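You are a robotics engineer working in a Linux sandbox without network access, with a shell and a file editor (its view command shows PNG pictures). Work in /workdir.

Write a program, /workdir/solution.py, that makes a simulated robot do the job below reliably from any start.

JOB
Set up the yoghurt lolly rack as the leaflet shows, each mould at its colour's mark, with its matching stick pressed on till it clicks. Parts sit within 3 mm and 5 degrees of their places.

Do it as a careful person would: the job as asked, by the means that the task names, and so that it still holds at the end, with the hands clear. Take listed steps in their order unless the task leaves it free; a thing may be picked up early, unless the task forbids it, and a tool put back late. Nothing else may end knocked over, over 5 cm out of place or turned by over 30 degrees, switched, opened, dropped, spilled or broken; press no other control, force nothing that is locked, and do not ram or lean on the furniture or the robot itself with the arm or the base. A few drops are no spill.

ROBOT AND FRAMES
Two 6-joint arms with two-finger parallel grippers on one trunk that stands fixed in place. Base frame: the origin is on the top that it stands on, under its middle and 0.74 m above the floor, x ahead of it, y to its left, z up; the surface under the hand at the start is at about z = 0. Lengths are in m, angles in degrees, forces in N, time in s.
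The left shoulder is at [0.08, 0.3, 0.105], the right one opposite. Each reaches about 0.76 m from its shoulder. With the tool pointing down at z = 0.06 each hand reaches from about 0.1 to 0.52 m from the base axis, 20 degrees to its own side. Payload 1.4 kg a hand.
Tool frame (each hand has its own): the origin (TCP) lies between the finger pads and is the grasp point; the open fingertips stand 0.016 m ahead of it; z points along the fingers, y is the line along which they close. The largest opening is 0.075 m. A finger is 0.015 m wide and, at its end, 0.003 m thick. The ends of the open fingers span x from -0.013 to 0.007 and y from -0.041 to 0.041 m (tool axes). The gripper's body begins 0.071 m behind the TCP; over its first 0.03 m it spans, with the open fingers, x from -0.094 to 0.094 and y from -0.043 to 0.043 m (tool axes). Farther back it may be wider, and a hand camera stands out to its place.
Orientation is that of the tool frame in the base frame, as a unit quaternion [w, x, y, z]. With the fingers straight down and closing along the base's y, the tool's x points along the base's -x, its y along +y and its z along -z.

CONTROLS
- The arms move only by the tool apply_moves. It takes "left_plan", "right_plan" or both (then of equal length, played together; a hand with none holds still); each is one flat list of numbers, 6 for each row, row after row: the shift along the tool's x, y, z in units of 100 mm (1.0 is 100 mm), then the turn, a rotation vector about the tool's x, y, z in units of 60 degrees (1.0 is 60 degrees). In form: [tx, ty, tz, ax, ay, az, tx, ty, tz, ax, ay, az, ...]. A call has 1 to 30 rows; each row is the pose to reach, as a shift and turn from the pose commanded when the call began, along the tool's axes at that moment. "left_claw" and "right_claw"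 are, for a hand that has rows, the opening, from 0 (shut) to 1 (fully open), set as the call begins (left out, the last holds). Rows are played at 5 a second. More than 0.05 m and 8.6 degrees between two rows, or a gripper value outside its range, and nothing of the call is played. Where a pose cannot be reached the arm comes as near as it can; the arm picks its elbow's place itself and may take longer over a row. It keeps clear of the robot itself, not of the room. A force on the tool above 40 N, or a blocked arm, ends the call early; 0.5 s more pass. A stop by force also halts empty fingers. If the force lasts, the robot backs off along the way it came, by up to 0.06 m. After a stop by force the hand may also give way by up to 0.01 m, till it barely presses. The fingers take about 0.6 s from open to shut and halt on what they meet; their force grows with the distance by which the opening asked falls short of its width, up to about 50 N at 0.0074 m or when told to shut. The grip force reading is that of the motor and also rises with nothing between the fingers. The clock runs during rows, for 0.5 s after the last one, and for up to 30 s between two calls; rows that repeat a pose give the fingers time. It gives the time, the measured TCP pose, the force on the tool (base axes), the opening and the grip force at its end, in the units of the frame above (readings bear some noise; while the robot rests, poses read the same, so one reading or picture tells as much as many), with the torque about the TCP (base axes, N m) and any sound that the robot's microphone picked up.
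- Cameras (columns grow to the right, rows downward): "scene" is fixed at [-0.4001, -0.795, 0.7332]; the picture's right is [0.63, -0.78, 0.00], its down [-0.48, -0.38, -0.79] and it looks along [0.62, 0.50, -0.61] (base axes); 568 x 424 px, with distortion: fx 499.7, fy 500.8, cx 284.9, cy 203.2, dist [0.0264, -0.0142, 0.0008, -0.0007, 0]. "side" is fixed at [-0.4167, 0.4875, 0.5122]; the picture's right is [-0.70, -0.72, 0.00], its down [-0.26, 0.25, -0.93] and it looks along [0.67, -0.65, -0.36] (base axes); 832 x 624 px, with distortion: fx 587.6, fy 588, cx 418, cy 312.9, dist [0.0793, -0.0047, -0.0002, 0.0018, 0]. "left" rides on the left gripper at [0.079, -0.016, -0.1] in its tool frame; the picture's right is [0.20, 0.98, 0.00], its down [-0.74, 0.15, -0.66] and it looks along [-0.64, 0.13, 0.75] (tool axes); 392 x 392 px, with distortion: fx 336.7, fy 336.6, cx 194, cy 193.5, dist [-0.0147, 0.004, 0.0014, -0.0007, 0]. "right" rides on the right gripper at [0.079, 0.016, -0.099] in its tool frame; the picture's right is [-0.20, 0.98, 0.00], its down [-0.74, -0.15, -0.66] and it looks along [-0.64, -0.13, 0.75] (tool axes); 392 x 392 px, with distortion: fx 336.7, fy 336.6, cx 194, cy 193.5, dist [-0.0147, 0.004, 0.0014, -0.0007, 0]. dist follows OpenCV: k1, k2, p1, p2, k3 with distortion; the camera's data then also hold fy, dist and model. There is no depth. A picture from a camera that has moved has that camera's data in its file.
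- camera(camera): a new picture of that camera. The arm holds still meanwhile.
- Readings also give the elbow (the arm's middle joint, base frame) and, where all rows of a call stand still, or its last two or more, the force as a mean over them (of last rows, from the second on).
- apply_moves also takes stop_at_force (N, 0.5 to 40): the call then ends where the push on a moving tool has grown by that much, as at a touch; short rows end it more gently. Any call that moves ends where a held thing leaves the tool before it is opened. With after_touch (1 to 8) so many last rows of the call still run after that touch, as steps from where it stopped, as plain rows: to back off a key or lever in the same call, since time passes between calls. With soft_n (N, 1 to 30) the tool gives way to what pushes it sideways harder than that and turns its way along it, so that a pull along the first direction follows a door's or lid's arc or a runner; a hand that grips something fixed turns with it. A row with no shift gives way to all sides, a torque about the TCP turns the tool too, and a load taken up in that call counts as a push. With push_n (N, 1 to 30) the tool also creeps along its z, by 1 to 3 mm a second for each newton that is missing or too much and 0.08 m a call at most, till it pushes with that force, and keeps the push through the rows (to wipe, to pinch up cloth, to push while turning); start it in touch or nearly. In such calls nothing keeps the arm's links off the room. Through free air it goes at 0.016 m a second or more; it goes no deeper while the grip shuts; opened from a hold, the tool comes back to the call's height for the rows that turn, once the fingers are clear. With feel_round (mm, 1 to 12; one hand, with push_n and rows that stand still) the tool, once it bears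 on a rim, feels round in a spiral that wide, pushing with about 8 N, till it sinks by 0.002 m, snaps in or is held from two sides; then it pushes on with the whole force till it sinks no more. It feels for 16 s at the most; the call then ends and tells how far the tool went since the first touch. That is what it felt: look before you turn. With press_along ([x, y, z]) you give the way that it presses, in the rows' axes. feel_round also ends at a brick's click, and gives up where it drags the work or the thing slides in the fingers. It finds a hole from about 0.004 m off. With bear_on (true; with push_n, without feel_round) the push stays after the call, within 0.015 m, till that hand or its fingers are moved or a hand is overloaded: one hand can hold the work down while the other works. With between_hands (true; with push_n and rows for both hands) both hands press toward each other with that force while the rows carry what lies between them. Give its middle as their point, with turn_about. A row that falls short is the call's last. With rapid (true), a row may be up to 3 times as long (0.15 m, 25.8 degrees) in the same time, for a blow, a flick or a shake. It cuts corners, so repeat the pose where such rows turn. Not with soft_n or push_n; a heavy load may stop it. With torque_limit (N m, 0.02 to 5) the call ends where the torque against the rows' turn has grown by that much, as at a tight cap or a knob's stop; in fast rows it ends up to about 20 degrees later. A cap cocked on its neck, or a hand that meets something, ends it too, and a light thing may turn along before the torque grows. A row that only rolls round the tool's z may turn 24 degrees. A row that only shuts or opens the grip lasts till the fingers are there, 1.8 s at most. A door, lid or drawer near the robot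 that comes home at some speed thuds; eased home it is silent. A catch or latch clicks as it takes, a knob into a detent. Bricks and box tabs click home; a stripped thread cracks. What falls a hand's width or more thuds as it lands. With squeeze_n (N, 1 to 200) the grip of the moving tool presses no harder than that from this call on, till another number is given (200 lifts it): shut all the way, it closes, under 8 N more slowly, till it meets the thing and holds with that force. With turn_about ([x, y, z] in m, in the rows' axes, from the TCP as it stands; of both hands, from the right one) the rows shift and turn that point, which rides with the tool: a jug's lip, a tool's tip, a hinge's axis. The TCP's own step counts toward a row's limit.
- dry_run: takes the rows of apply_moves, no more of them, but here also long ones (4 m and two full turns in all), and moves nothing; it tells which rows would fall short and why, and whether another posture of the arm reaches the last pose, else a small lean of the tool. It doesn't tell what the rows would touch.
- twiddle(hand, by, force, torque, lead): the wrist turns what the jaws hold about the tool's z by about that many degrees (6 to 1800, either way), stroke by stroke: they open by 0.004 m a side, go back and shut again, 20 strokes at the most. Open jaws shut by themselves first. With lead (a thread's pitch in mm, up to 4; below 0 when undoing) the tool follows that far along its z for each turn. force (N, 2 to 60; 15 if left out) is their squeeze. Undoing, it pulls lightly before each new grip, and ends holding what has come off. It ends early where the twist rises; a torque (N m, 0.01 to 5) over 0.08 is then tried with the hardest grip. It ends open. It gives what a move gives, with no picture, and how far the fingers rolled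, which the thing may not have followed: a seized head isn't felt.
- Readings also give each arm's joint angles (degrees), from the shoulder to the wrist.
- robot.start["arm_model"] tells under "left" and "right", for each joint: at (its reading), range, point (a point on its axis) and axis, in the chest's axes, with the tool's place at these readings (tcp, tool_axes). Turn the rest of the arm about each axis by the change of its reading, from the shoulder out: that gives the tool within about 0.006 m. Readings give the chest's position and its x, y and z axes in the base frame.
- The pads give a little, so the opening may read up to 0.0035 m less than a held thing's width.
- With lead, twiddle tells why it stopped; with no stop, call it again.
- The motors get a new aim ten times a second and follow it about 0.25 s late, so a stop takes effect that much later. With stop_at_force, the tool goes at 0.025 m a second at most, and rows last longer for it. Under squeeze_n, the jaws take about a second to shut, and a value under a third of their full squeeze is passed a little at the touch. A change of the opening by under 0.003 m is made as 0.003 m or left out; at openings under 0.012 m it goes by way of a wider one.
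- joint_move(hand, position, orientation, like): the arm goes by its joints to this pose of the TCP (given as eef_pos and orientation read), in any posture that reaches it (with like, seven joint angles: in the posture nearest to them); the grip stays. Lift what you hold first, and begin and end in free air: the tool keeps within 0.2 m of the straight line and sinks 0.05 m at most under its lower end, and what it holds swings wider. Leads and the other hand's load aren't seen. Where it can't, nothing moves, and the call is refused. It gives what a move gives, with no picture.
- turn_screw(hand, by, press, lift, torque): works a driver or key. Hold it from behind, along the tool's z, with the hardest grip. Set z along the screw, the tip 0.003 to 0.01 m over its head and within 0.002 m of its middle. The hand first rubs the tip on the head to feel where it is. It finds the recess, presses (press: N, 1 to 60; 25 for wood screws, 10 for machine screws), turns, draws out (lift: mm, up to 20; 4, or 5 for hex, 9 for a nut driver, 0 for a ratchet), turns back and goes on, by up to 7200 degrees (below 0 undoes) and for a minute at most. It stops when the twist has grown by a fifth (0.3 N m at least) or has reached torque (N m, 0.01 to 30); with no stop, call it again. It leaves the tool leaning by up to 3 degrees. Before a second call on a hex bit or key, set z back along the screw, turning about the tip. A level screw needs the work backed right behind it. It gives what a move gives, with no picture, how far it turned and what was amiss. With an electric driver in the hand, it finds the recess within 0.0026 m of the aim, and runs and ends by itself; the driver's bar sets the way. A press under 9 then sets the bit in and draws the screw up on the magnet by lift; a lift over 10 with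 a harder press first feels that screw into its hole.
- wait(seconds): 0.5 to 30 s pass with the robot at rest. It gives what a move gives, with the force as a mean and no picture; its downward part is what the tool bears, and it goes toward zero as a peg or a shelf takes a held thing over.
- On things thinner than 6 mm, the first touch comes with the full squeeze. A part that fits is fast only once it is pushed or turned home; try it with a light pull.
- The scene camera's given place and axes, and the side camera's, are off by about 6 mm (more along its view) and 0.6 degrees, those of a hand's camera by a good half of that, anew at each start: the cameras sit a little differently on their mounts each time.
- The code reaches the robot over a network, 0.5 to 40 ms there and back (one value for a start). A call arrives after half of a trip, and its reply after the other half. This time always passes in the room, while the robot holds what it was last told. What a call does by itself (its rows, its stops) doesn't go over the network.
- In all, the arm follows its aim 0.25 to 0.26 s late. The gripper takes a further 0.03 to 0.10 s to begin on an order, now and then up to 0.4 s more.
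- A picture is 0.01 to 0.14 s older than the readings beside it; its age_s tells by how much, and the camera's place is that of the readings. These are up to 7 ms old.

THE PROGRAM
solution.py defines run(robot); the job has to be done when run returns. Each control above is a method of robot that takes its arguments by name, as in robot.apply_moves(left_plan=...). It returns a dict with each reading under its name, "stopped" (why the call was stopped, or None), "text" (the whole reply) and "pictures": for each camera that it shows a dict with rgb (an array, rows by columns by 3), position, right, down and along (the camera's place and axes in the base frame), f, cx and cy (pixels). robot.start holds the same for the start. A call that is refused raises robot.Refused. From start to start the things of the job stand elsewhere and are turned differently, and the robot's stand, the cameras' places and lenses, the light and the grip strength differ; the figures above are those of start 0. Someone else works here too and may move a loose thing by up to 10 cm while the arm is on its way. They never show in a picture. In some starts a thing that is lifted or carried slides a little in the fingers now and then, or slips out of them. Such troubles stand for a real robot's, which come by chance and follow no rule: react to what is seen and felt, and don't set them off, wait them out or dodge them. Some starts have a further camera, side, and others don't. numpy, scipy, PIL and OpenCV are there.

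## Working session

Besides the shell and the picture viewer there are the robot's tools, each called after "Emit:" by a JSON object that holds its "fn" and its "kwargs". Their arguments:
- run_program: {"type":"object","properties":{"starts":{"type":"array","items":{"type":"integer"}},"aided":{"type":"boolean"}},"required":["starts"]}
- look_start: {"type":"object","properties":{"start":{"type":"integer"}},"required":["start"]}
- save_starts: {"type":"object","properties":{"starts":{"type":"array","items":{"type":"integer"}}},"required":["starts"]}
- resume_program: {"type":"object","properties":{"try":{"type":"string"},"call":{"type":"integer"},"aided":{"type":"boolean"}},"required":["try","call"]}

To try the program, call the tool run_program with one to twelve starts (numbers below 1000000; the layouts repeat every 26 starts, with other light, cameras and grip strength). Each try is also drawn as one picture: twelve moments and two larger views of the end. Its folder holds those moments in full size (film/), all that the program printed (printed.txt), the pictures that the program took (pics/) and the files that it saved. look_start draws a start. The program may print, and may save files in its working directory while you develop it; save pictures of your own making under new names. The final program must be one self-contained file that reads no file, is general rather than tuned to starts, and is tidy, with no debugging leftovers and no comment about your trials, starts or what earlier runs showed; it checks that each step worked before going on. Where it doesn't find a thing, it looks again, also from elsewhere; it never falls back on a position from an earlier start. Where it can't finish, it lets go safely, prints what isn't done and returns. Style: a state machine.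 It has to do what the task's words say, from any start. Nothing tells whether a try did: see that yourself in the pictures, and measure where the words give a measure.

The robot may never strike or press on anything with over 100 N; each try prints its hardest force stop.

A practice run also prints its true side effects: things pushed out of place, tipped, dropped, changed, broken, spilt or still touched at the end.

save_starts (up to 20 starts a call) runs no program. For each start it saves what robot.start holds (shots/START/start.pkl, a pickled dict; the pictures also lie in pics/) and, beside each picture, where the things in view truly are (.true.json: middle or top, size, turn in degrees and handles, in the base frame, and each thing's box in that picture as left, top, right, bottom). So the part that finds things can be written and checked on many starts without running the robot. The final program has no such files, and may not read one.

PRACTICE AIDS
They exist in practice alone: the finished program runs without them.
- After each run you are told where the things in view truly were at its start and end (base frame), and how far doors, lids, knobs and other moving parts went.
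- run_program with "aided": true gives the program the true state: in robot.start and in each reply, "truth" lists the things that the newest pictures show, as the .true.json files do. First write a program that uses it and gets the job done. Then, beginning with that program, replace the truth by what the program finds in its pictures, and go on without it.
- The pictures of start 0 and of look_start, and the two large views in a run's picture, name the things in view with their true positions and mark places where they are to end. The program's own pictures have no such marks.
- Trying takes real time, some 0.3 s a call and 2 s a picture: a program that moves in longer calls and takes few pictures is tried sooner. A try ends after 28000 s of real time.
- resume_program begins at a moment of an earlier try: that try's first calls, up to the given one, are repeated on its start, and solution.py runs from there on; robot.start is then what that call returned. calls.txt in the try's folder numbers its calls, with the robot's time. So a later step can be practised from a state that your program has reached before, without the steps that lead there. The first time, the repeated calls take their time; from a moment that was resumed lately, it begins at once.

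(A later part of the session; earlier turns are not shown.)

```bash
cd /workdir && cat src/30_vision.py
```

```text
# --------------------------------------------------------------------------
# Pictures, and the fitting of a part's edges to one of them.
# --------------------------------------------------------------------------

# Hue from, hue to (degrees) and least saturation, with the table's colour as white.
HUES = {"pink": (-50, -8, 0.24), "orange": (35, 64, 0.22), "yellow": (66, 105, 0.26),
        "brown": (-6, 35, 0.15), "blue": (-155, -100, 0.2), "wood": (34, 62, 0.14)}
CHANNELS = {name: index for index, name in enumerate([*HUES, "light", "dark"])}
TABLE_CHROMA = (0.05, 0.17)
GRIPPER_ROW = 0.83  # the share of a picture's rows that the gripper's body leaves free


def table_colour(image):
    logs = np.log(image + 6)
    plain = np.linalg.norm(logs[..., :2] - logs[..., 1:] - TABLE_CHROMA, axis=-1) < 0.2
    pixels = image[plain & (image[..., 1] > 70)]
    return np.median(pixels[::7], 0) if len(pixels) > 500 else np.array([137, 130, 109])


class View:
    """A picture of a hand's camera, with the state of the arm that took it."""

    def __init__(self, picture, arm):
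        self.arm, self.gap, self.sweep = arm, arm.gap, arm.sweep
        self.q = arm.ideal_angles(camera_pose(picture) @ inverse(arm.given_mount))
        self.loads = arm.loads(self.q)
        self.focal = np.array([picture["f"], picture.get("fy", picture["f"])])
        self.centre = np.array([picture["cx"], picture["cy"]])
        self.size = np.array(picture["rgb"].shape[1::-1])
        matrix = np.r_[np.c_[np.diag(self.focal), self.centre], [(0, 0, 1)]]
        maps = cv2.initUndistortRectifyMap(matrix, np.array(picture.get("dist", np.zeros(5)), float),
                                           None, matrix, tuple(map(int, self.size)), cv2.CV_32FC1)
        image = cv2.remap(picture["rgb"].astype(np.float32), *maps, cv2.INTER_CUBIC,
                          borderMode=cv2.BORDER_REPLICATE)
        self.image = cv2.GaussianBlur(np.maximum(image, 0), (0, 0), 0.6)
        self.sightings, self.weight = [], 1.0
        self.refresh()
        self.features = self.measure_features()

    def refresh(self):
        self.pose, self.jacobian = self.arm.camera_jacobian(self.q, self.sweep, self.loads)

    def measure_features(self):
        """For each channel, how much each pixel belongs to it."""
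        image = cv2.GaussianBlur(self.image, (0, 0), 0.5)
        image /= table_colour(image)
        red, green = np.moveaxis(image[..., :2] - image[..., 1:], -1, 0)
        hue, saturation = np.arctan2(green, red) / DEG, np.hypot(red, green) / (image.max(-1) + 0.1)
        maps = [ramp(hue, low - 4, low + 4) * ramp(hue, high + 4, high - 4)
                * ramp(saturation, 0.75 * least, 1.2 * least) for low, high, least in HUES.values()]
        self.brighter_than_wood = np.maximum(ramp(saturation, 0.3, 0.45), ramp(np.hypot(red, green), 0.3, 0.42))
        light = 4 * np.log(self.image.mean(-1) + 10)
        return np.array(maps + [light, -light], np.float32)

    def discount_wood(self, mask):
        """Where wood may show, it takes a stronger colour to count as orange."""
        orange, where = self.features[CHANNELS["orange"]], cv2.dilate(mask, np.ones((9, 9), np.uint8)) > 0
        orange[where] = np.minimum(orange, self.brighter_than_wood)[where]

    def cover_gripper(self):
        covered = np.zeros(self.size[::-1], np.uint8)
        for piece in finger_pieces(self.gap):
            fill(covered, self.project(apply(inverse(self.arm.mount), piece)))
        self.covered = cv2.dilate(covered, np.ones((7, 7), np.uint8)) > 0
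        self.covered[int(GRIPPER_ROW * self.size[1]):] = True

    def project(self, points):
        return points[..., :2] / np.maximum(points[..., 2:], 0.01) * self.focal + self.centre

    def on_level(self, pixel, height):
        """The point at this height above the table that shows at this pixel."""
        ray = self.pose[:3, :3] @ np.r_[(pixel - self.centre) / self.focal, 1]
        return self.pose[:3, 3] + ray * (height - self.pose[2, 3]) / min(ray[2], -0.05)

    def inside(self, pixels):
        return ((pixels > 3) & (pixels < self.size - 4)).all(-1)

    def index(self, pixels):
        pixels = np.clip(pixels + 0.5, 0, self.size - 1).astype(int)
        return pixels[..., 1], pixels[..., 0]

    def shows(self, pixels):
        return self.inside(pixels) & ~self.covered[self.index(pixels)]

    def evidence(self, pixels, normals, channels):
        """How well the picture has an edge at each pixel, from -1 to 1."""
        inner = self.features[(channels, *self.index(pixels - 2 * normals))]
        outer = self.features[(channels, *self.index(pixels + 2 * normals))]
        return np.clip(inner - outer, -1, 1)

    def find_edges(self, pixels, normals, channels, reach):
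        """How far along each normal the edge lies, and whether there is one."""
        steps = np.arange(-reach - 2.5, reach + 2.6, 0.5)
        lines = (pixels[:, None] + steps[:, None] * normals[:, None]).astype(np.float32)
        rows = lines + np.c_[0 * channels, channels * self.size[1]].astype(np.float32)[:, None]
        profile = cv2.remap(self.features.reshape(-1, self.size[0]), rows, None, cv2.INTER_LINEAR)
        sums, middle = np.cumsum(profile, 1), np.arange(5, len(steps) - 5)
        drop = (sums[:, middle - 1] - sums[:, middle - 5] - sums[:, middle + 4] + sums[:, middle]) / 4
        best = (np.sqrt(np.maximum(drop, 0)) * np.exp(-0.4 * (steps[middle] / reach) ** 2)).argmax(1)
        each = np.arange(len(pixels))
        colours = cv2.remap(self.image, lines, None, cv2.INTER_CUBIC)
        slope = np.linalg.norm(np.gradient(colours, axis=1), axis=2)
        around = slope[each[:, None], middle[best, None] + np.arange(-4, 5)]
        peaks = around[:, 1:-1] * (around[:, 1:-1] >= np.maximum(around[:, :-2], around[:, 2:]))
        peak, sharp = peaks.argmax(1), peaks.any(1)
        before, top, after = (around[each, peak + k] for k in range(3))
        fraction = np.clip((before - after) / np.minimum(before - 2 * top + after, -1e-6), -1, 1)
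        return steps[middle[best]] + sharp * (0.5 * (peak - 3) + 0.25 * fraction), drop[each, best] > 0.3


def fill(mask, pixels):
    hull = cv2.convexHull(np.round(np.clip(pixels, -2000, 2000) * 16).astype(np.int32))
    cv2.fillConvexPoly(mask, hull, 1, shift=4)


def shadow(view, pose, pieces, corner=0, scale=1.0, shape=None):
    """The pixels that these pieces cover, in a scaled part of the picture."""
    mask = np.zeros(view.size[::-1] if shape is None else shape, np.uint8)
    for piece in pieces:
        seen = apply(inverse(view.pose) @ pose, piece)
        if seen[:, 2].max() > 0.03 and seen[:, 2].min() > 0:
            fill(mask, (view.project(seen) - corner + 0.5) * scale - 0.5)
    return mask


class Outline:
    """The outer edge of some convex pieces that stand out in one channel."""

    def __init__(self, pieces, channel):
        self.pieces, self.channel = pieces, CHANNELS[channel]
        self.corners = np.vstack(pieces)

    def trace(self, view, pose):
        """Points of the edge in the part's axes, with normals in the picture and channels."""
        hulls = []
        for piece in self.pieces:
            seen = apply(pose, piece)
            pixels = view.project(seen)
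            order = cv2.convexHull(pixels.astype(np.float32), returnPoints=False).ravel()
            sides = np.roll(pixels[order], -1, 0) - pixels[order]
            hulls.append((piece[order], seen[order, 2], pixels[order], sides, unit(sides[:, ::-1] * [1, -1])))
        ends = [np.r_[0, np.cumsum(np.linalg.norm(hull[3], axis=1))] for hull in hulls]
        spacing = max(2.5, sum(end[-1] for end in ends) / 300)
        points, normals = [], []
        for hull, end in zip(hulls, ends):
            corners, depths, pixels, sides, outward = hull
            along = np.arange(spacing / 2, end[-1], spacing)
            side = np.searchsorted(end, along) - 1
            share, following = (along - end[side]) / np.diff(end)[side], (side + 1) % len(corners)
            beside = pixels[side] + share[:, None] * sides[side] + 1.5 * outward[side]
            free = np.ones(len(side), bool)
            for other in hulls:
                if other is not hull:
                    free &= (beside @ other[4].T - (other[2] * other[4]).sum(1)).max(1) > 0.5
            share = share * depths[side] / (share * depths[side] + (1 - share) * depths[following])
            points.append((corners[side] + share[:, None] * (corners[following] - corners[side]))[free])
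            normals.append(outward[side][free])
        points = np.vstack(points)
        return points, np.vstack(normals), np.full(len(points), self.channel)


class Drawing:
    """Level edges of a part. An edge above a wall moves to its foot where the wall shows."""

    def __init__(self, edges):
        edges = np.vstack(edges)
        self.corners, self.outward = edges[:, :3], edges[:, 3:6]
        self.walls, self.channels = edges[:, 6], edges[:, 7].astype(int)

    def trace(self, view, pose):
        eye = inverse(pose)[:3, 3]
        points = self.corners.copy()
        points[:, 2] -= self.walls * (((eye - points) * self.outward).sum(1) > 0)
        pixels = view.project(apply(pose, points))
        along = view.project(apply(pose, points + 1e-4 * self.outward[:, [1, 0, 2]] * [1, -1, 0])) - pixels
        return points, unit(along[:, ::-1] * [1, -1]), self.channels


def edge_loop(length, width, radius, centre, channel, hole=False, wall=0.0, spacing=4.0):
    """Rows of a Drawing round a rectangle; the channel is strong on the side of the material."""
    corners = ring(length, width, radius, 0, 5) / MM
    sides = np.roll(corners, -1, 0) - corners
    ends = np.r_[0, np.cumsum(np.linalg.norm(sides, axis=1))]
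    along = np.arange(spacing / 2, ends[-1], spacing)
    side = np.searchsorted(ends, along) - 1
    direction = unit(sides[side])
    points = (corners[side] + (along - ends[side])[:, None] * direction + centre) * MM
    outward = direction[:, [1, 0, 2]] * [1, -1, 0] * (-1 if hole else 1)
    return np.c_[points, outward, np.full((len(side), 2), (wall * MM, CHANNELS[channel]))]


def plate_drawing():
    rim = edge_loop(374, 57.8, 0, (0, 0, 8), "light", spacing=6)
    edges = [rim[(rim[:, 4] < 0.5) | (np.abs(rim[:, 0]) > 160 * MM)]]
    edges += [edge_loop(9.1, 9.1, 4.55, (x, 0, 8), "light", True, spacing=3) for x in (-174, 174)]
    for index, colour in enumerate(COLOURS):
        x = (index - 2) * PITCH / MM
        mark = edge_loop(52, 11.8, 0, (x, 21.65, 8), colour, spacing=3)
        edges += [edge_loop(45.8, 25.7, 5, (x, 0, 8), "light", True), mark[mark[:, 4] < 0.5]]
    return Drawing(edges)


def base_drawing():
    top, wall = 14, 14 - POCKET_FLOOR / MM
    return Drawing([edge_loop(320, 40, 0, (0, 0, top), "dark", wall=wall, spacing=6)] + [
        edge_loop(41, 22.2, 5, (k * PITCH / MM, 0, top), "dark", True, wall) for k in range(-2, 3)])


def model_of(kind, colour):
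    if colour:
        return Outline(PIECES[kind], colour)
    if kind == "block":
        return Outline([np.vstack([ring(150, 190, 0, z, 1) for z in (0, 56)])], "wood")
    if kind == "leaflet":
        return Outline([apply(SHEET, ring(420, 297, 0, 0, 1))], "light")
    return {"plate": plate_drawing, "base": base_drawing, "rest": lambda: None}[kind]()


def pixel_motion(view, pose, points):
    """How the pixels of these points move with a twist of the part (points x 2 x 6)."""
    seen = apply(pose, points)
    depth = np.maximum(seen[:, 2, None, None], 0.01)
    slopes = (pose[:2, :3] - seen[:, :2, None] / depth * pose[2, :3]) * view.focal[:, None] / depth
    return np.concatenate([cross(points[:, None], slopes), slopes], -1)


class Fit:
    """A model's pose in a camera's axes, fitted from a guess with this covariance.

    `count` of its edge points should show (`showing` is their share of all), and
    `share` of those do; `root` weighs a twist away from the fitted pose. No edge is
    expected behind the `blockers`, nor against the pixels that are `alike` in colour.
    """

    def __init__(self, view, model, guess, covariance, blockers=None, alike=None):
        self.view, self.model, self.blockers, self.alike = view, model, blockers, alike
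        self.guess, self.pose, self.covariance = guess, guess, covariance
        self.count, self.share, self.showing, self.surprise = 0, 0.0, 0.0, 0.0
        if self.trace():
            reach = self.search()
            for reach in [r for r in (9, 6) if r <= reach] + [4, 3, 2, 2]:
                if not self.step(reach):
                    break

    def trace(self):
        view, corners = self.view, apply(self.pose, self.model.corners)
        pixels = view.project(corners[corners[:, 2] > 0.03])
        if not len(pixels) or (pixels.max(0) < 0).any() or (pixels.min(0) > view.size).any():
            return False
        points, normals, channels = self.model.trace(view, self.pose)
        pixels = view.project(apply(self.pose, points))
        shown = view.inside(pixels) & (apply(self.pose, points)[:, 2] > 0.03)
        if self.blockers is not None:
            shown &= view.shows(pixels + 2 * normals) & view.shows(pixels - 2 * normals)
            shown &= ~self.blockers.hide(view.pose[:3, 3], apply(view.pose @ self.pose, points))
            shown &= self.alike[view.index(pixels + 3 * normals)] == 0
        else:
            shown &= pixels[:, 1] < 0.75 * view.size[1]
        self.count, self.showing, self.share = shown.sum(), shown.sum() / max(len(shown), 1), 0.0
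        self.pixels, self.normals, self.channels = pixels[shown], normals[shown], channels[shown]
        self.motion = pixel_motion(view, self.pose, points[shown])
        return self.count >= 16

    def search(self):
        """Slides the edges over the picture; returns how far off they may still be."""
        every = slice(None, None, max(1, self.count // 70))
        pixels, normals, channels = self.pixels[every], self.normals[every], self.channels[every]
        motion, mean = self.motion[every], self.motion.mean(0)
        doubt = mean @ self.covariance @ mean.T + np.eye(2)
        gain = self.covariance @ mean.T @ np.linalg.inv(doubt)
        twists = np.random.default_rng(0).normal(size=(14, 6)) @ np.linalg.cholesky(self.covariance).T
        twists -= twists @ (gain @ mean).T
        warp = np.sqrt(np.mean(np.einsum("nij,kj,ni->kn", motion, twists, normals) ** 2))
        radius = min(3 * np.sqrt(np.linalg.eigvalsh(doubt)[1]), 56)
        if radius > 5:
            steps = np.arange(-radius, radius + 1, max(2, radius / 18))
            slides = np.stack(np.meshgrid(steps, steps), -1).reshape(-1, 2)
            penalty = 0.01 * (slides @ np.linalg.inv(doubt) * slides).sum(1)
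            best = -np.inf
            for twist in [np.zeros(6), *twists][:15 if warp > 2.5 else 1]:
                slid = pixels + motion @ twist + slides[:, None]
                found = self.view.evidence(slid, normals, channels) * self.view.inside(slid)
                scores = found.mean(1) - penalty
                if scores.max() > best:
                    best = scores.max()
                    self.pose = self.guess @ from_twist(twist + gain @ slides[scores.argmax()])
        return 3 * warp + 3

    def step(self, reach):
        if not self.trace():
            return False
        offsets, found = self.view.find_edges(self.pixels, self.normals, self.channels, reach)
        slopes = np.einsum("nij,ni->nj", self.motion, self.normals)
        moved, prior = to_twist(inverse(self.guess) @ self.pose), np.linalg.inv(self.covariance)
        noise = 0.17 * reach * np.sqrt(max(1, found.sum() / 25))
        twist = np.zeros(6)
        for _ in range(3):
            weights = found / noise / np.sqrt(1 + ((offsets - slopes @ twist) / (reach / 3)) ** 2)
            rows = slopes * weights[:, None]
            twist = np.linalg.solve(rows.T @ rows + prior, rows.T @ (offsets * weights) - prior @ moved)
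        left = offsets - slopes @ twist
        self.pose = self.pose @ from_twist(twist)
        self.share = np.mean(found & (np.abs(left) < 1.0))
        self.surprise = np.sqrt((moved + twist) @ prior @ (moved + twist))
        self.root = np.linalg.qr(np.c_[rows, -left * weights], mode="r")[:6]
        return True

    def good(self, share=0.55):
        return self.share >= share and self.surprise < 5

    def absent(self):
        return self.count >= 30 and self.showing > 0.4 and self.share < 0.3

    def room_pose(self):
        return self.view.pose @ self.pose
```

```bash
cd /workdir && cat src/40_world.py src/45_search.py
```

```text
# --------------------------------------------------------------------------
# What is known of the room. The arms' errors and the places of the things are
# adjusted together, so that they explain all pictures taken so far.
# --------------------------------------------------------------------------

LEVEL = spread((0.1, 0.1, 30), (50, 50, 0.2))  # how well a resting place is known, in room axes
ROUGHLY_LEVEL = spread((4, 4, 30), (50, 50, 2))
PICTURE_NOISE = spread(0.12, 0.4)  # of an arm's pose, beyond its modelled errors
FIT_NOISE = spread(0.12, 0.15)
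NUDGE = spread(0.5, 0.8)  # what a thing may have moved by unnoticed
JUST_PUT = spread((2, 2, 3), (2, 2, 3))
FIRM_HOLD = spread((1, 2, 1), (1, 0.6, 1))  # how well a grip is known, in the tool's axes
LOOSE_HOLD = spread((5, 10, 5), (6, 1, 7))


class Place:
    """Where a thing rests for a while. Its twists are in room axes, about its origin."""

    def __init__(self, pose, doubt):
        self.pose, self.first_guess, self.doubt = pose, pose, doubt
        self.columns = None

    def drift(self):
        turned = to_twist(self.pose @ inverse(self.first_guess))[:3]
        return np.r_[turned, self.pose[:3, 3] - self.first_guess[:3, 3]]


class Thing:
    def __init__(self, kind, colour=None):
        self.kind, self.colour = kind, colour
        self.name = f"{colour} {kind}" if colour else kind
        self.model = model_of(kind, colour)
        self.place = None  # while it rests somewhere known
        self.holder = self.grasp = None  # while it is held: the arm, and the grasp that it took
        self.grip = self.first_grip = None  # its pose in the tool, as last seen and as expected
        self.fit = None  # the latest good one
        self.lost = False  # a picture should have shown it at its place, and did not
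        self.fitted = False  # it sits where it belongs

    @property
    def pose(self):
        return self.holder.pose() @ self.grip if self.holder else self.place.pose

    @property
    def missing(self):
        return not self.holder and (self.lost or not self.place)

    def shown_in(self, view):
        return self.fit is not None and self.fit.view is view

    def boxes(self, pose=None):
        pose = self.pose if pose is None else pose
        return [(pose @ part, half, radius) for part, half, radius in BOXES[self.kind]]


class World:
    def __init__(self, start):
        self.arms = [Arm(side, start) for side in ("left", "right")]
        self.plate, self.base, self.rest, self.block, self.leaflet = (
            Thing(kind) for kind in ("plate", "base", "rest", "block", "leaflet"))
        self.moulds = [Thing("mould", colour) for colour in COLOURS]
        self.sticks = [Thing("stick", colour) for colour in COLOURS]
        self.things = [self.plate, self.base, self.rest, self.block, self.leaflet,
                       *self.moulds, *self.sticks]
        for index, arm in enumerate(self.arms):
            arm.columns = np.arange(ERROR_COUNT) + index * ERROR_COUNT
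        self.views, self.places = [], []
        self.covariance = np.diag(np.tile(ERROR_SPREAD, 2) ** 2)

    def put(self, thing, pose, doubt, fit=None):
        """Gives a thing a new place, near this pose and as the fit shows it."""
        thing.place, thing.fit, thing.lost = Place(pose, doubt), None, False
        thing.place.columns = len(self.covariance) + np.arange(6)
        self.places.append(thing.place)
        self.covariance = np.pad(self.covariance, (0, 6))
        self.covariance[-6:, -6:] = np.diag(np.minimum(doubt, spread(4, 5)) ** 2)
        if fit:
            thing.place.pose, thing.fit = fit.room_pose(), fit
            self.record(fit, thing.place)
            self.adjust(2)

    def take(self, thing, arm, grasp, grip):
        arm.held, thing.holder, thing.grasp, thing.place = thing, arm, grasp, None
        thing.grip = thing.first_grip = grip

    def let_go(self, thing, pose):
        thing.holder.held, thing.holder = None, None
        self.put(thing, pose, JUST_PUT)

    def aim_error(self, view):
        """How far off the direction of a view may be."""
        slopes, columns = view.jacobian[:3], view.arm.columns
        return np.sqrt(np.trace(slopes @ self.covariance[np.ix_(columns, columns)] @ slopes.T))

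    def on_table(self, points):
        depth = apply(inverse(self.leaflet.pose), points)[..., 1] if self.leaflet.place else 0
        return (depth < 0.22) & (depth > -0.65) & self.within_reach(points[..., :2], 0.85)

    def within_reach(self, spots, reach):
        return np.min([np.linalg.norm(spots - arm.foot[:2, 3], axis=-1) for arm in self.arms], 0) < reach

    def boxes(self, but=(), mover=None):
        """The room's furniture, the robot's stand, and all things at rest."""
        boxes = STAND + [(arm.foot @ pose, half, radius) for arm in self.arms if arm is not mover
                         for pose, half, radius in FOOT]
        return boxes + [part for thing in self.things if thing.place and thing not in but
                        for part in thing.boxes()]

    def blockers(self, thing):
        but = (thing, self.rest, self.base) if thing is self.plate else (thing,)
        held = [part for arm in self.arms if arm.held not in (None, thing) for part in arm.held.boxes()]
        return Boxes(self.boxes(but) + held)

    def slopes(self, view, pose):
        """How a pose in the view changes with the camera's twist and with that of its place."""
        return -adjoint(inverse(pose) @ view.pose), adjoint(inverse(rotation_of(pose)))

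    def fit_at(self, view, thing, pose, doubt=None):
        """Fits a thing at its place or, given a doubt, at a pose that is only supposed."""
        by_camera, by_place = self.slopes(view, pose)
        slopes, columns = by_camera @ view.jacobian, view.arm.columns
        if doubt is None:
            slopes, columns, doubt = np.c_[slopes, by_place], np.r_[columns, thing.place.columns], NUDGE
        covariance = (slopes @ self.covariance[np.ix_(columns, columns)] @ slopes.T
                      + by_camera * PICTURE_NOISE ** 2 @ by_camera.T + by_place * doubt ** 2 @ by_place.T)
        return Fit(view, thing.model, inverse(view.pose) @ pose, covariance,
                   self.blockers(thing), self.coloured(view, thing.colour, thing))

    def coloured(self, view, colour, but=None):
        """The pixels in which the known things of a colour should show."""
        mask = np.zeros(view.size[::-1], np.uint8)
        for thing in self.things:
            if colour and thing is not but and (thing.holder or thing.place and not thing.lost):
                pieces = MARKS[colour] if thing is self.plate else PIECES[thing.kind] if thing.colour == colour else []
                mask |= shadow(view, thing.pose, pieces) if pieces else 0
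        return mask

    def sight_held(self, view, thing):
        """Fits the thing in the hand that took the picture; it may have slipped."""
        back, slopes = inverse(view.arm.mount), adjoint(inverse(thing.first_grip))
        surroundings = self.blockers(thing), self.coloured(view, thing.colour, thing)
        firm, loose = (Fit(view, thing.model, back @ thing.first_grip, slopes * doubt ** 2 @ slopes.T, *surroundings)
                       for doubt in (FIRM_HOLD, LOOSE_HOLD))
        slipped = loose.good(0.5) and (loose.share > firm.share + 0.1 or firm.surprise > 3.5)
        fit = loose if slipped else firm
        if fit.good(0.5):
            thing.fit, thing.grip = fit, view.arm.mount @ fit.pose
            if slipped:
                thing.first_grip = thing.grip
        return fit

    def add_view(self, picture, arm):
        view = View(picture, arm)
        earlier = [other for other in self.views if other.arm is arm and abs(other.gap - view.gap) < 0.02]
        self.views.append(view)
        if arm.held is None and len(earlier) < 4:
            columns, slopes = arm.columns[MOUNT], adjoint(arm.mount)
            covariance = slopes @ self.covariance[np.ix_(columns, columns)] @ slopes.T
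            fit = Fit(view, Outline(finger_pieces(view.gap), "dark"), inverse(arm.mount),
                      covariance + np.diag(spread(0.3, 0.5) ** 2))
            if fit.good(0.45):
                self.record(fit, None)
                self.adjust()
        view.cover_gripper()
        self.mask_wood(view)
        return view

    def mask_wood(self, view):
        for thing in (self.block, self.rest):
            if thing.place:
                view.discount_wood(shadow(view, shift(), [corners_of(part) for part in thing.boxes()]))

    def record(self, fit, place):
        """Keeps a fit of the thing at this place, or of the fingers, for the adjustment."""
        noise = FIT_NOISE * (1 if place else 3)
        blur = np.eye(6) + fit.root[:, :6] * noise ** 2 @ fit.root[:, :6].T
        root = np.linalg.solve(np.linalg.cholesky(blur), fit.root)
        fit.view.sightings.append((place, inverse(fit.pose), root))
        fit.view.weight = None

    def sight(self, view, thing):
        """Looks for a thing at its place; returns the fit, good or not."""
        fit = self.fit_at(view, thing, thing.place.pose)
        if fit.good() and not any(place is thing.place for place, _, _ in view.sightings):
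            self.record(fit, thing.place)
            thing.fit, thing.lost = fit, False
        return fit

    def update(self, view):
        """Fits the things that a new view should show."""
        if view.arm.held:
            self.sight_held(view, view.arm.held)
        for thing in self.things:
            if thing.place and thing.model:
                fit = self.sight(view, thing)
                thing.lost |= fit.absent()
                if fit.good() and self.aim_error(view) > 0.7 * DEG:
                    self.adjust(2)
        if view.sightings:
            self.adjust()

    def equations(self, view):
        """A view's whitened misfits, their slopes, and the unknowns that these belong to."""
        count = len(view.sightings)
        misfits, slopes = np.zeros(6 * count), np.zeros((6 * count, ERROR_COUNT + 6 * count))
        shared, columns = np.zeros((6 * count, 6)), [view.arm.columns]
        for index, (place, back, root) in enumerate(view.sightings):
            rows = slice(6 * index, 6 * index + 6)
            if place:
                by_camera, by_place = self.slopes(view, place.pose)
                pose, shared[rows] = inverse(view.pose) @ place.pose, root[:, :6] @ by_camera
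                slopes[rows, :ERROR_COUNT] = shared[rows] @ view.jacobian
                slopes[rows, ERROR_COUNT + rows.start:][:, :6] = root[:, :6] @ by_place
            else:
                pose = inverse(view.arm.mount)
                slopes[rows, MOUNT] = -root[:, :6] @ adjoint(view.arm.mount)
            columns.append(place.columns if place else np.full(6, -1))
            misfits[rows] = root @ np.r_[to_twist(back @ pose), 1]
        whiten = np.linalg.inv(np.linalg.cholesky(np.eye(6 * count) + shared * PICTURE_NOISE ** 2 @ shared.T))
        columns = np.concatenate(columns)
        return whiten @ misfits, whiten @ slopes[:, columns >= 0], columns[columns >= 0]

    def adjust(self, rounds=1):
        doubts = np.concatenate([ERROR_SPREAD] * 2 + [place.doubt for place in self.places])
        for _ in range(rounds):
            drifts = [arm.errors - USUAL_ERRORS for arm in self.arms] + [p.drift() for p in self.places]
            normal, gradient = np.diag(doubts ** -2.0), np.concatenate(drifts) / doubts ** 2
            for view in self.views:
                if view.sightings:
                    misfits, slopes, columns = self.equations(view)
                    view.weight = 1 / (1 + np.mean(misfits ** 2) / 4) if view.weight else 1.0
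                    normal[np.ix_(columns, columns)] += view.weight * slopes.T @ slopes
                    gradient[columns] += view.weight * slopes.T @ misfits
            self.covariance = np.linalg.inv(normal)
            step = -self.covariance @ gradient
            for arm in self.arms:
                arm.set_errors(arm.errors + step[arm.columns])
            for place in self.places:
                place.pose = shift(*place.pose[:3, 3]) @ from_twist(step[place.columns]) @ rotation_of(place.pose)
            for view in self.views:
                view.refresh()


# --------------------------------------------------------------------------
# Finding things whose place is unknown: rough guesses, then fits in all views.
# --------------------------------------------------------------------------

def resting(kind, rotation, support=0.0):
    """A part turned this way with its lowest point on a support, its middle over the origin."""
    corners = apply(rotation, np.vstack(PIECES[kind]))
    x, y, _ = (corners.max(0) + corners.min(0)) / 2
    return shift(-x, -y, support - corners[:, 2].min()) @ rotation


# How a part may rest: its pose, the span of headings that differ, and how surely it does so.
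RESTS = {
    "mould": [(shift(), 180, LEVEL), (resting("mould", turn(X, 92.6 * DEG)), 360, ROUGHLY_LEVEL),
              (resting("mould", turn(Y, 93.7 * DEG)), 360, ROUGHLY_LEVEL)],
    "stick": [(shift(z=BLOCK_HEIGHT + PLUG_DEPTH), 180, ROUGHLY_LEVEL)] + [
        (resting("stick", turn(X, tilt * DEG)), 360, ROUGHLY_LEVEL) for tilt in (74, 90, 112)],
}


def blobs(mask, least):
    count, labels, stats, centres = cv2.connectedComponentsWithStats(mask.astype(np.uint8))
    order = sorted(range(1, count), key=lambda index: -stats[index, 4])[:8]
    return [(labels == index, centres[index]) for index in order if stats[index, 4] >= least]


def colour_mask(view, colour):
    return (view.features[CHANNELS[colour]] > 0.5) & ~view.covered


def plate_guesses(view, height):
    """Poses of the plate that put its colour marks on patches of their colours."""
    marks = [(index - 2, view.on_level(centre, height + PLATE_THICKNESS))
             for index, colour in enumerate(COLOURS) for _, centre in blobs(colour_mask(view, colour), 20)]
    guesses = []
    for (i, first), (j, second) in itertools.combinations(marks, 2):
        if i < j and abs(np.linalg.norm(second - first) / ((j - i) * PITCH) - 1) < 0.25:
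            x, y, _ = (first + second) / 2
            pose = flat(x, y, np.arctan2(*(second - first)[1::-1]), height) @ shift(-(i + j) / 2 * PITCH, -0.0216)
            support = {k for k, point in marks
                       if np.linalg.norm(apply(pose, (k * PITCH, 0.0216, PLATE_THICKNESS)) - point) < 0.016}
            guesses.append((len(support) + (j - i) / 10, pose))
    return distinct([pose for _, pose in sorted(guesses, key=lambda guess: -guess[0])], 3)


def distinct(poses, count):
    chosen = []
    for pose in poses:
        if all(np.any(np.greater(difference(pose, other), (0.025, 0.3))) for other in chosen):
            chosen.append(pose)
            if len(chosen) == count:
                break
    return chosen


def probes(kind):
    """Pairs of points of which the first is stronger than the second in the thing's channel."""
    if kind == "base":
        pairs = [((x, 0, 12), other) for x in (-96, -32, 32, 96)
                 for other in ((x - 32, 0, 10), (x + 32, 0, 10), (x, 33, 7), (x, -33, 7))]
        return np.array(pairs) * MM, "dark"
    length, width = (150, 190) if kind == "block" else (420, 297)
    edge = edge_loop(length, width, 0, (0, 0, 0), "wood", spacing=(length + width) / 9)
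    pairs = edge[:, None, :3] + edge[:, None, 3:6] * [[-0.012], [0.012]]
    if kind == "block":
        return np.vstack([pairs, pairs + [0, 0, BLOCK_HEIGHT]]), "wood"
    return apply(SHEET, pairs), "light"


def sweep_guesses(kind, views, spots, headings, known):
    """The poses on the table at which the views together agree best with the thing's probes."""
    pairs, channel = probes(kind)
    scores = np.zeros((len(headings), len(spots)), np.float32)
    for view in views:
        back = inverse(view.pose)
        seen = apply(back, np.c_[spots, np.zeros(len(spots))]).astype(np.float32)
        near = (np.abs(view.project(seen) - view.centre) < 0.8 * view.size).all(1) & (seen[:, 2] > 0.05)
        if not near.any():
            continue
        hidden = view.covered | (shadow(view, shift(), known) > 0)
        feature = np.where(hidden, np.nan, view.features[CHANNELS[channel]])
        camera = np.c_[np.diag(view.focal), view.centre]
        camera = np.r_[camera, [(0, 0, 1)]].astype(np.float32)
        for row, angle in zip(scores, headings):
            offsets = (apply(turn(Z, angle), pairs.reshape(-1, 3)) @ back[:3, :3].T).astype(np.float32)
            x, y, depth = (camera @ seen[near].T)[..., None] + (camera @ offsets.T)[:, None]
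            depth = np.maximum(depth, np.float32(0.01))
            values = cv2.remap(feature, x / depth, y / depth, cv2.INTER_NEAREST, borderValue=np.nan)
            steps = cv2.patchNaNs(values[:, ::2] - values[:, 1::2], 0)
            row[near] += np.clip(steps, -0.8, 0.8).sum(1)
    best = np.unravel_index(np.argsort(-scores, axis=None)[:400], scores.shape)
    return distinct([flat(*spots[spot], headings[angle]) for angle, spot in zip(*best)], 4)


def grid(frame, xs, ys, step):
    x, y = np.meshgrid(np.arange(*xs, step), np.arange(*ys, step))
    return apply(frame, np.c_[x.ravel(), y.ravel(), 0 * x.ravel()])[:, :2]


def patch_guesses(view, kind, patch, centre):
    """Resting poses whose outline covers a coloured patch best, with the overlap and the doubt."""
    depth = np.linalg.norm(view.on_level(centre, 0.04) - view.pose[:3, 3])
    half = 0.075 / depth * view.focal[0]
    corner, scale = centre - half, 28 / half
    warp = np.array([[scale, 0, (0.5 - corner[0]) * scale - 0.5], [0, scale, (0.5 - corner[1]) * scale - 0.5]])
    target, shown = (cv2.warpAffine(mask.astype(np.float32), warp, (56, 56)) for mask in (patch, ~view.covered))
    aim = np.argwhere(target > 0.5).mean(0)[::-1] if (target > 0.5).any() else np.zeros(2)
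    guesses = []
    for rest, span, doubt in RESTS[kind]:
        upright = kind == "stick" and rest[2, 2] > 0.9
        pieces = PIECES[kind][::3] if upright else PIECES[kind]
        height = apply(rest, np.vstack(pieces))[:, 2].mean()
        found = []
        for angle in np.arange(0, span, 15) * DEG:
            pixel = centre
            for _ in range(3):
                pose = flat(*view.on_level(pixel, height)[:2], angle) @ rest
                drawn = shadow(view, pose, pieces, corner, scale, target.shape) * shown
                moments = cv2.moments(drawn)
                miss = aim - np.array([moments["m10"], moments["m01"]]) / max(moments["m00"], 1)
                if moments["m00"] < 1 or np.abs(miss).max() < 0.7:
                    break
                pixel = pixel + miss / scale
            found.append((np.minimum(drawn, target).sum() / np.maximum(drawn, target).sum(), pose, doubt))
        guesses += sorted(found, key=lambda guess: -guess[0])[:2]
    return guesses


class Finder:
    """Searches a set of views, all taken since anything was last moved."""

    def __init__(self, world, views):
        self.world, self.views = world, views

    def merit(self, thing, pose, doubt, source=None):
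        """Refines a guess; returns how well the views bear it out, and the best fit."""
        rough = np.minimum(doubt, spread(7, 7))
        fits = [self.world.fit_at(view, thing, pose, rough) for view in ([source] if source else self.views)]
        first = max(fits, key=lambda fit: fit.count * fit.share ** 2)
        if not first.good(0.5):
            return 0, first
        pose = first.room_pose()
        fits = [first] + [self.world.fit_at(view, thing, pose, np.minimum(doubt, spread(3, 2)))
                          for view in self.views if view is not first.view]
        return sum(min(fit.count, 100) * fit.showing * (fit.share - 0.55) for fit in fits), first

    def accept(self, guesses):
        """Puts a thing at the best of the guesses (thing, pose, doubt, source), if one is good."""
        rated = [(*self.merit(*guess), guess) for guess in guesses]
        merit, fit, guess = max(rated, key=lambda rating: rating[0], default=(0, None, None))
        if merit > 12:
            self.world.put(*guess[:3], fit)
            self.survey([guess[0]])
        return merit > 12

    def survey(self, things):
        """Fits these things in every view, and adjusts."""
        for view in self.views:
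            rough = self.world.aim_error(view) > 0.7 * DEG
            if any([self.world.sight(view, thing).good() for thing in things if thing.place]) and rough:
                self.world.adjust(2)
        self.world.adjust(2)

    def plate(self):
        world, plate = self.world, self.world.plate
        heights = (PLATE_ON_REST, 0, PLATE_ON_POSTS) if world.rest.place else (PLATE_ON_REST,)
        fits = [(world.fit_at(view, plate, pose, np.minimum(LEVEL, spread(3, 3))), height)
                for view in self.views for height in heights for pose in plate_guesses(view, height)]
        fits = [(fit, height) for fit, height in fits if fit.good(0.7) and fit.count > 100]
        if fits:
            best, height = max(fits, key=lambda pair: pair[0].count * pair[0].share ** 3)
            pose = best.room_pose()
            world.put(plate, flat(*pose[:2, 3], heading(pose), height), LEVEL, best)
            self.survey([plate])
            if not world.rest.place:
                world.put(world.rest, shift(z=-height) @ plate.pose, LEVEL)

    def large(self, thing):
        """The base, the block or the leaflet, which stand round the plate."""
        frame = self.world.rest.pose
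        if thing.kind == "leaflet":
            spots = grid(frame, (-0.25, 0.25), (0.02, 0.3), 0.01)
            headings = heading(frame) + np.arange(-24, 25, 2) * DEG
        elif thing.kind == "base":
            spots, headings = grid(frame, (-0.3, 0.3), (-0.4, 0.1), 0.008), np.arange(0, 180, 4) * DEG
        else:
            spots, headings = grid(frame, (-0.7, 0.7), (-0.5, 0.3), 0.012), np.arange(0, 180, 8) * DEG
        others = [other for other in (self.world.plate, self.world.leaflet) if other.place]
        known = [apply(other.pose, other.model.corners) for other in others]
        room = Boxes([part for other in others for part in other.boxes()])
        spots = spots[room.distances(np.c_[spots, np.full(len(spots), 0.015)]).min(0) > 0.035]
        poses = sweep_guesses(thing.kind, self.views, spots, headings, known)
        self.accept([(thing, pose, LEVEL) for pose in poses])

    def patches(self, colour):
        """Patches of a colour that are large enough for a part and not yet explained, largest first."""
        world, found = self.world, []
        for view in self.views:
            world.mask_wood(view)
            explained = cv2.dilate(world.coloured(view, colour), np.ones((7, 7), np.uint8))
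            mask = colour_mask(view, colour) & (explained == 0)
            mask = cv2.morphologyEx(mask.astype(np.uint8), cv2.MORPH_CLOSE, np.ones((3, 3), np.uint8))
            for patch, centre in blobs(mask, 60):
                spot = view.on_level(centre, 0.04)
                area = patch.sum() * np.sum((spot - view.pose[:3, 3]) ** 2) / view.focal.prod()
                if 450e-6 < area < 8000e-6 and world.on_table(spot) and not self.printed(view, patch):
                    rim = cv2.dilate(patch.astype(np.uint8), np.ones((3, 3), np.uint8)).astype(bool) & ~patch
                    whole = view.shows(np.argwhere(rim)[:, ::-1]).mean()
                    found.append((np.sqrt(patch.sum()) * whole ** 4, view, patch, centre))
        return [patch[1:] for patch in sorted(found, key=lambda patch: -patch[0])]

    def printed(self, view, patch):
        leaflet = self.world.leaflet
        return leaflet.place and shadow(view, leaflet.pose, leaflet.model.pieces)[patch].mean() > 0.95

    def small(self, colour):
        """The mould and the stick of a colour, if the views do not show them at their places."""
        wanted = [thing for thing in self.world.things if thing.colour == colour and not thing.holder
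                  and (thing.missing or not thing.fitted and not any(map(thing.shown_in, self.views)))]
        for view, patch, centre in self.patches(colour)[:6] if wanted else ():
            guesses = sorted([(*guess, thing) for thing in wanted
                              for guess in patch_guesses(view, thing.kind, patch, centre)], key=lambda guess: -guess[0])
            guesses = [(thing, pose, doubt, view) for overlap, pose, doubt, thing in guesses[:5]
                       if overlap > max(0.45 if thing.missing else 0.6, guesses[0][0] - 0.15)]
            if self.accept(guesses):
                return self.small(colour)

    def everything(self):
        world = self.world
        if world.plate.missing:
            self.plate()
        if world.rest.place:
            for thing in (world.leaflet, world.base, world.block):
                if thing.missing:
                    self.large(thing)
            for colour in COLOURS:
                self.small(colour)
```

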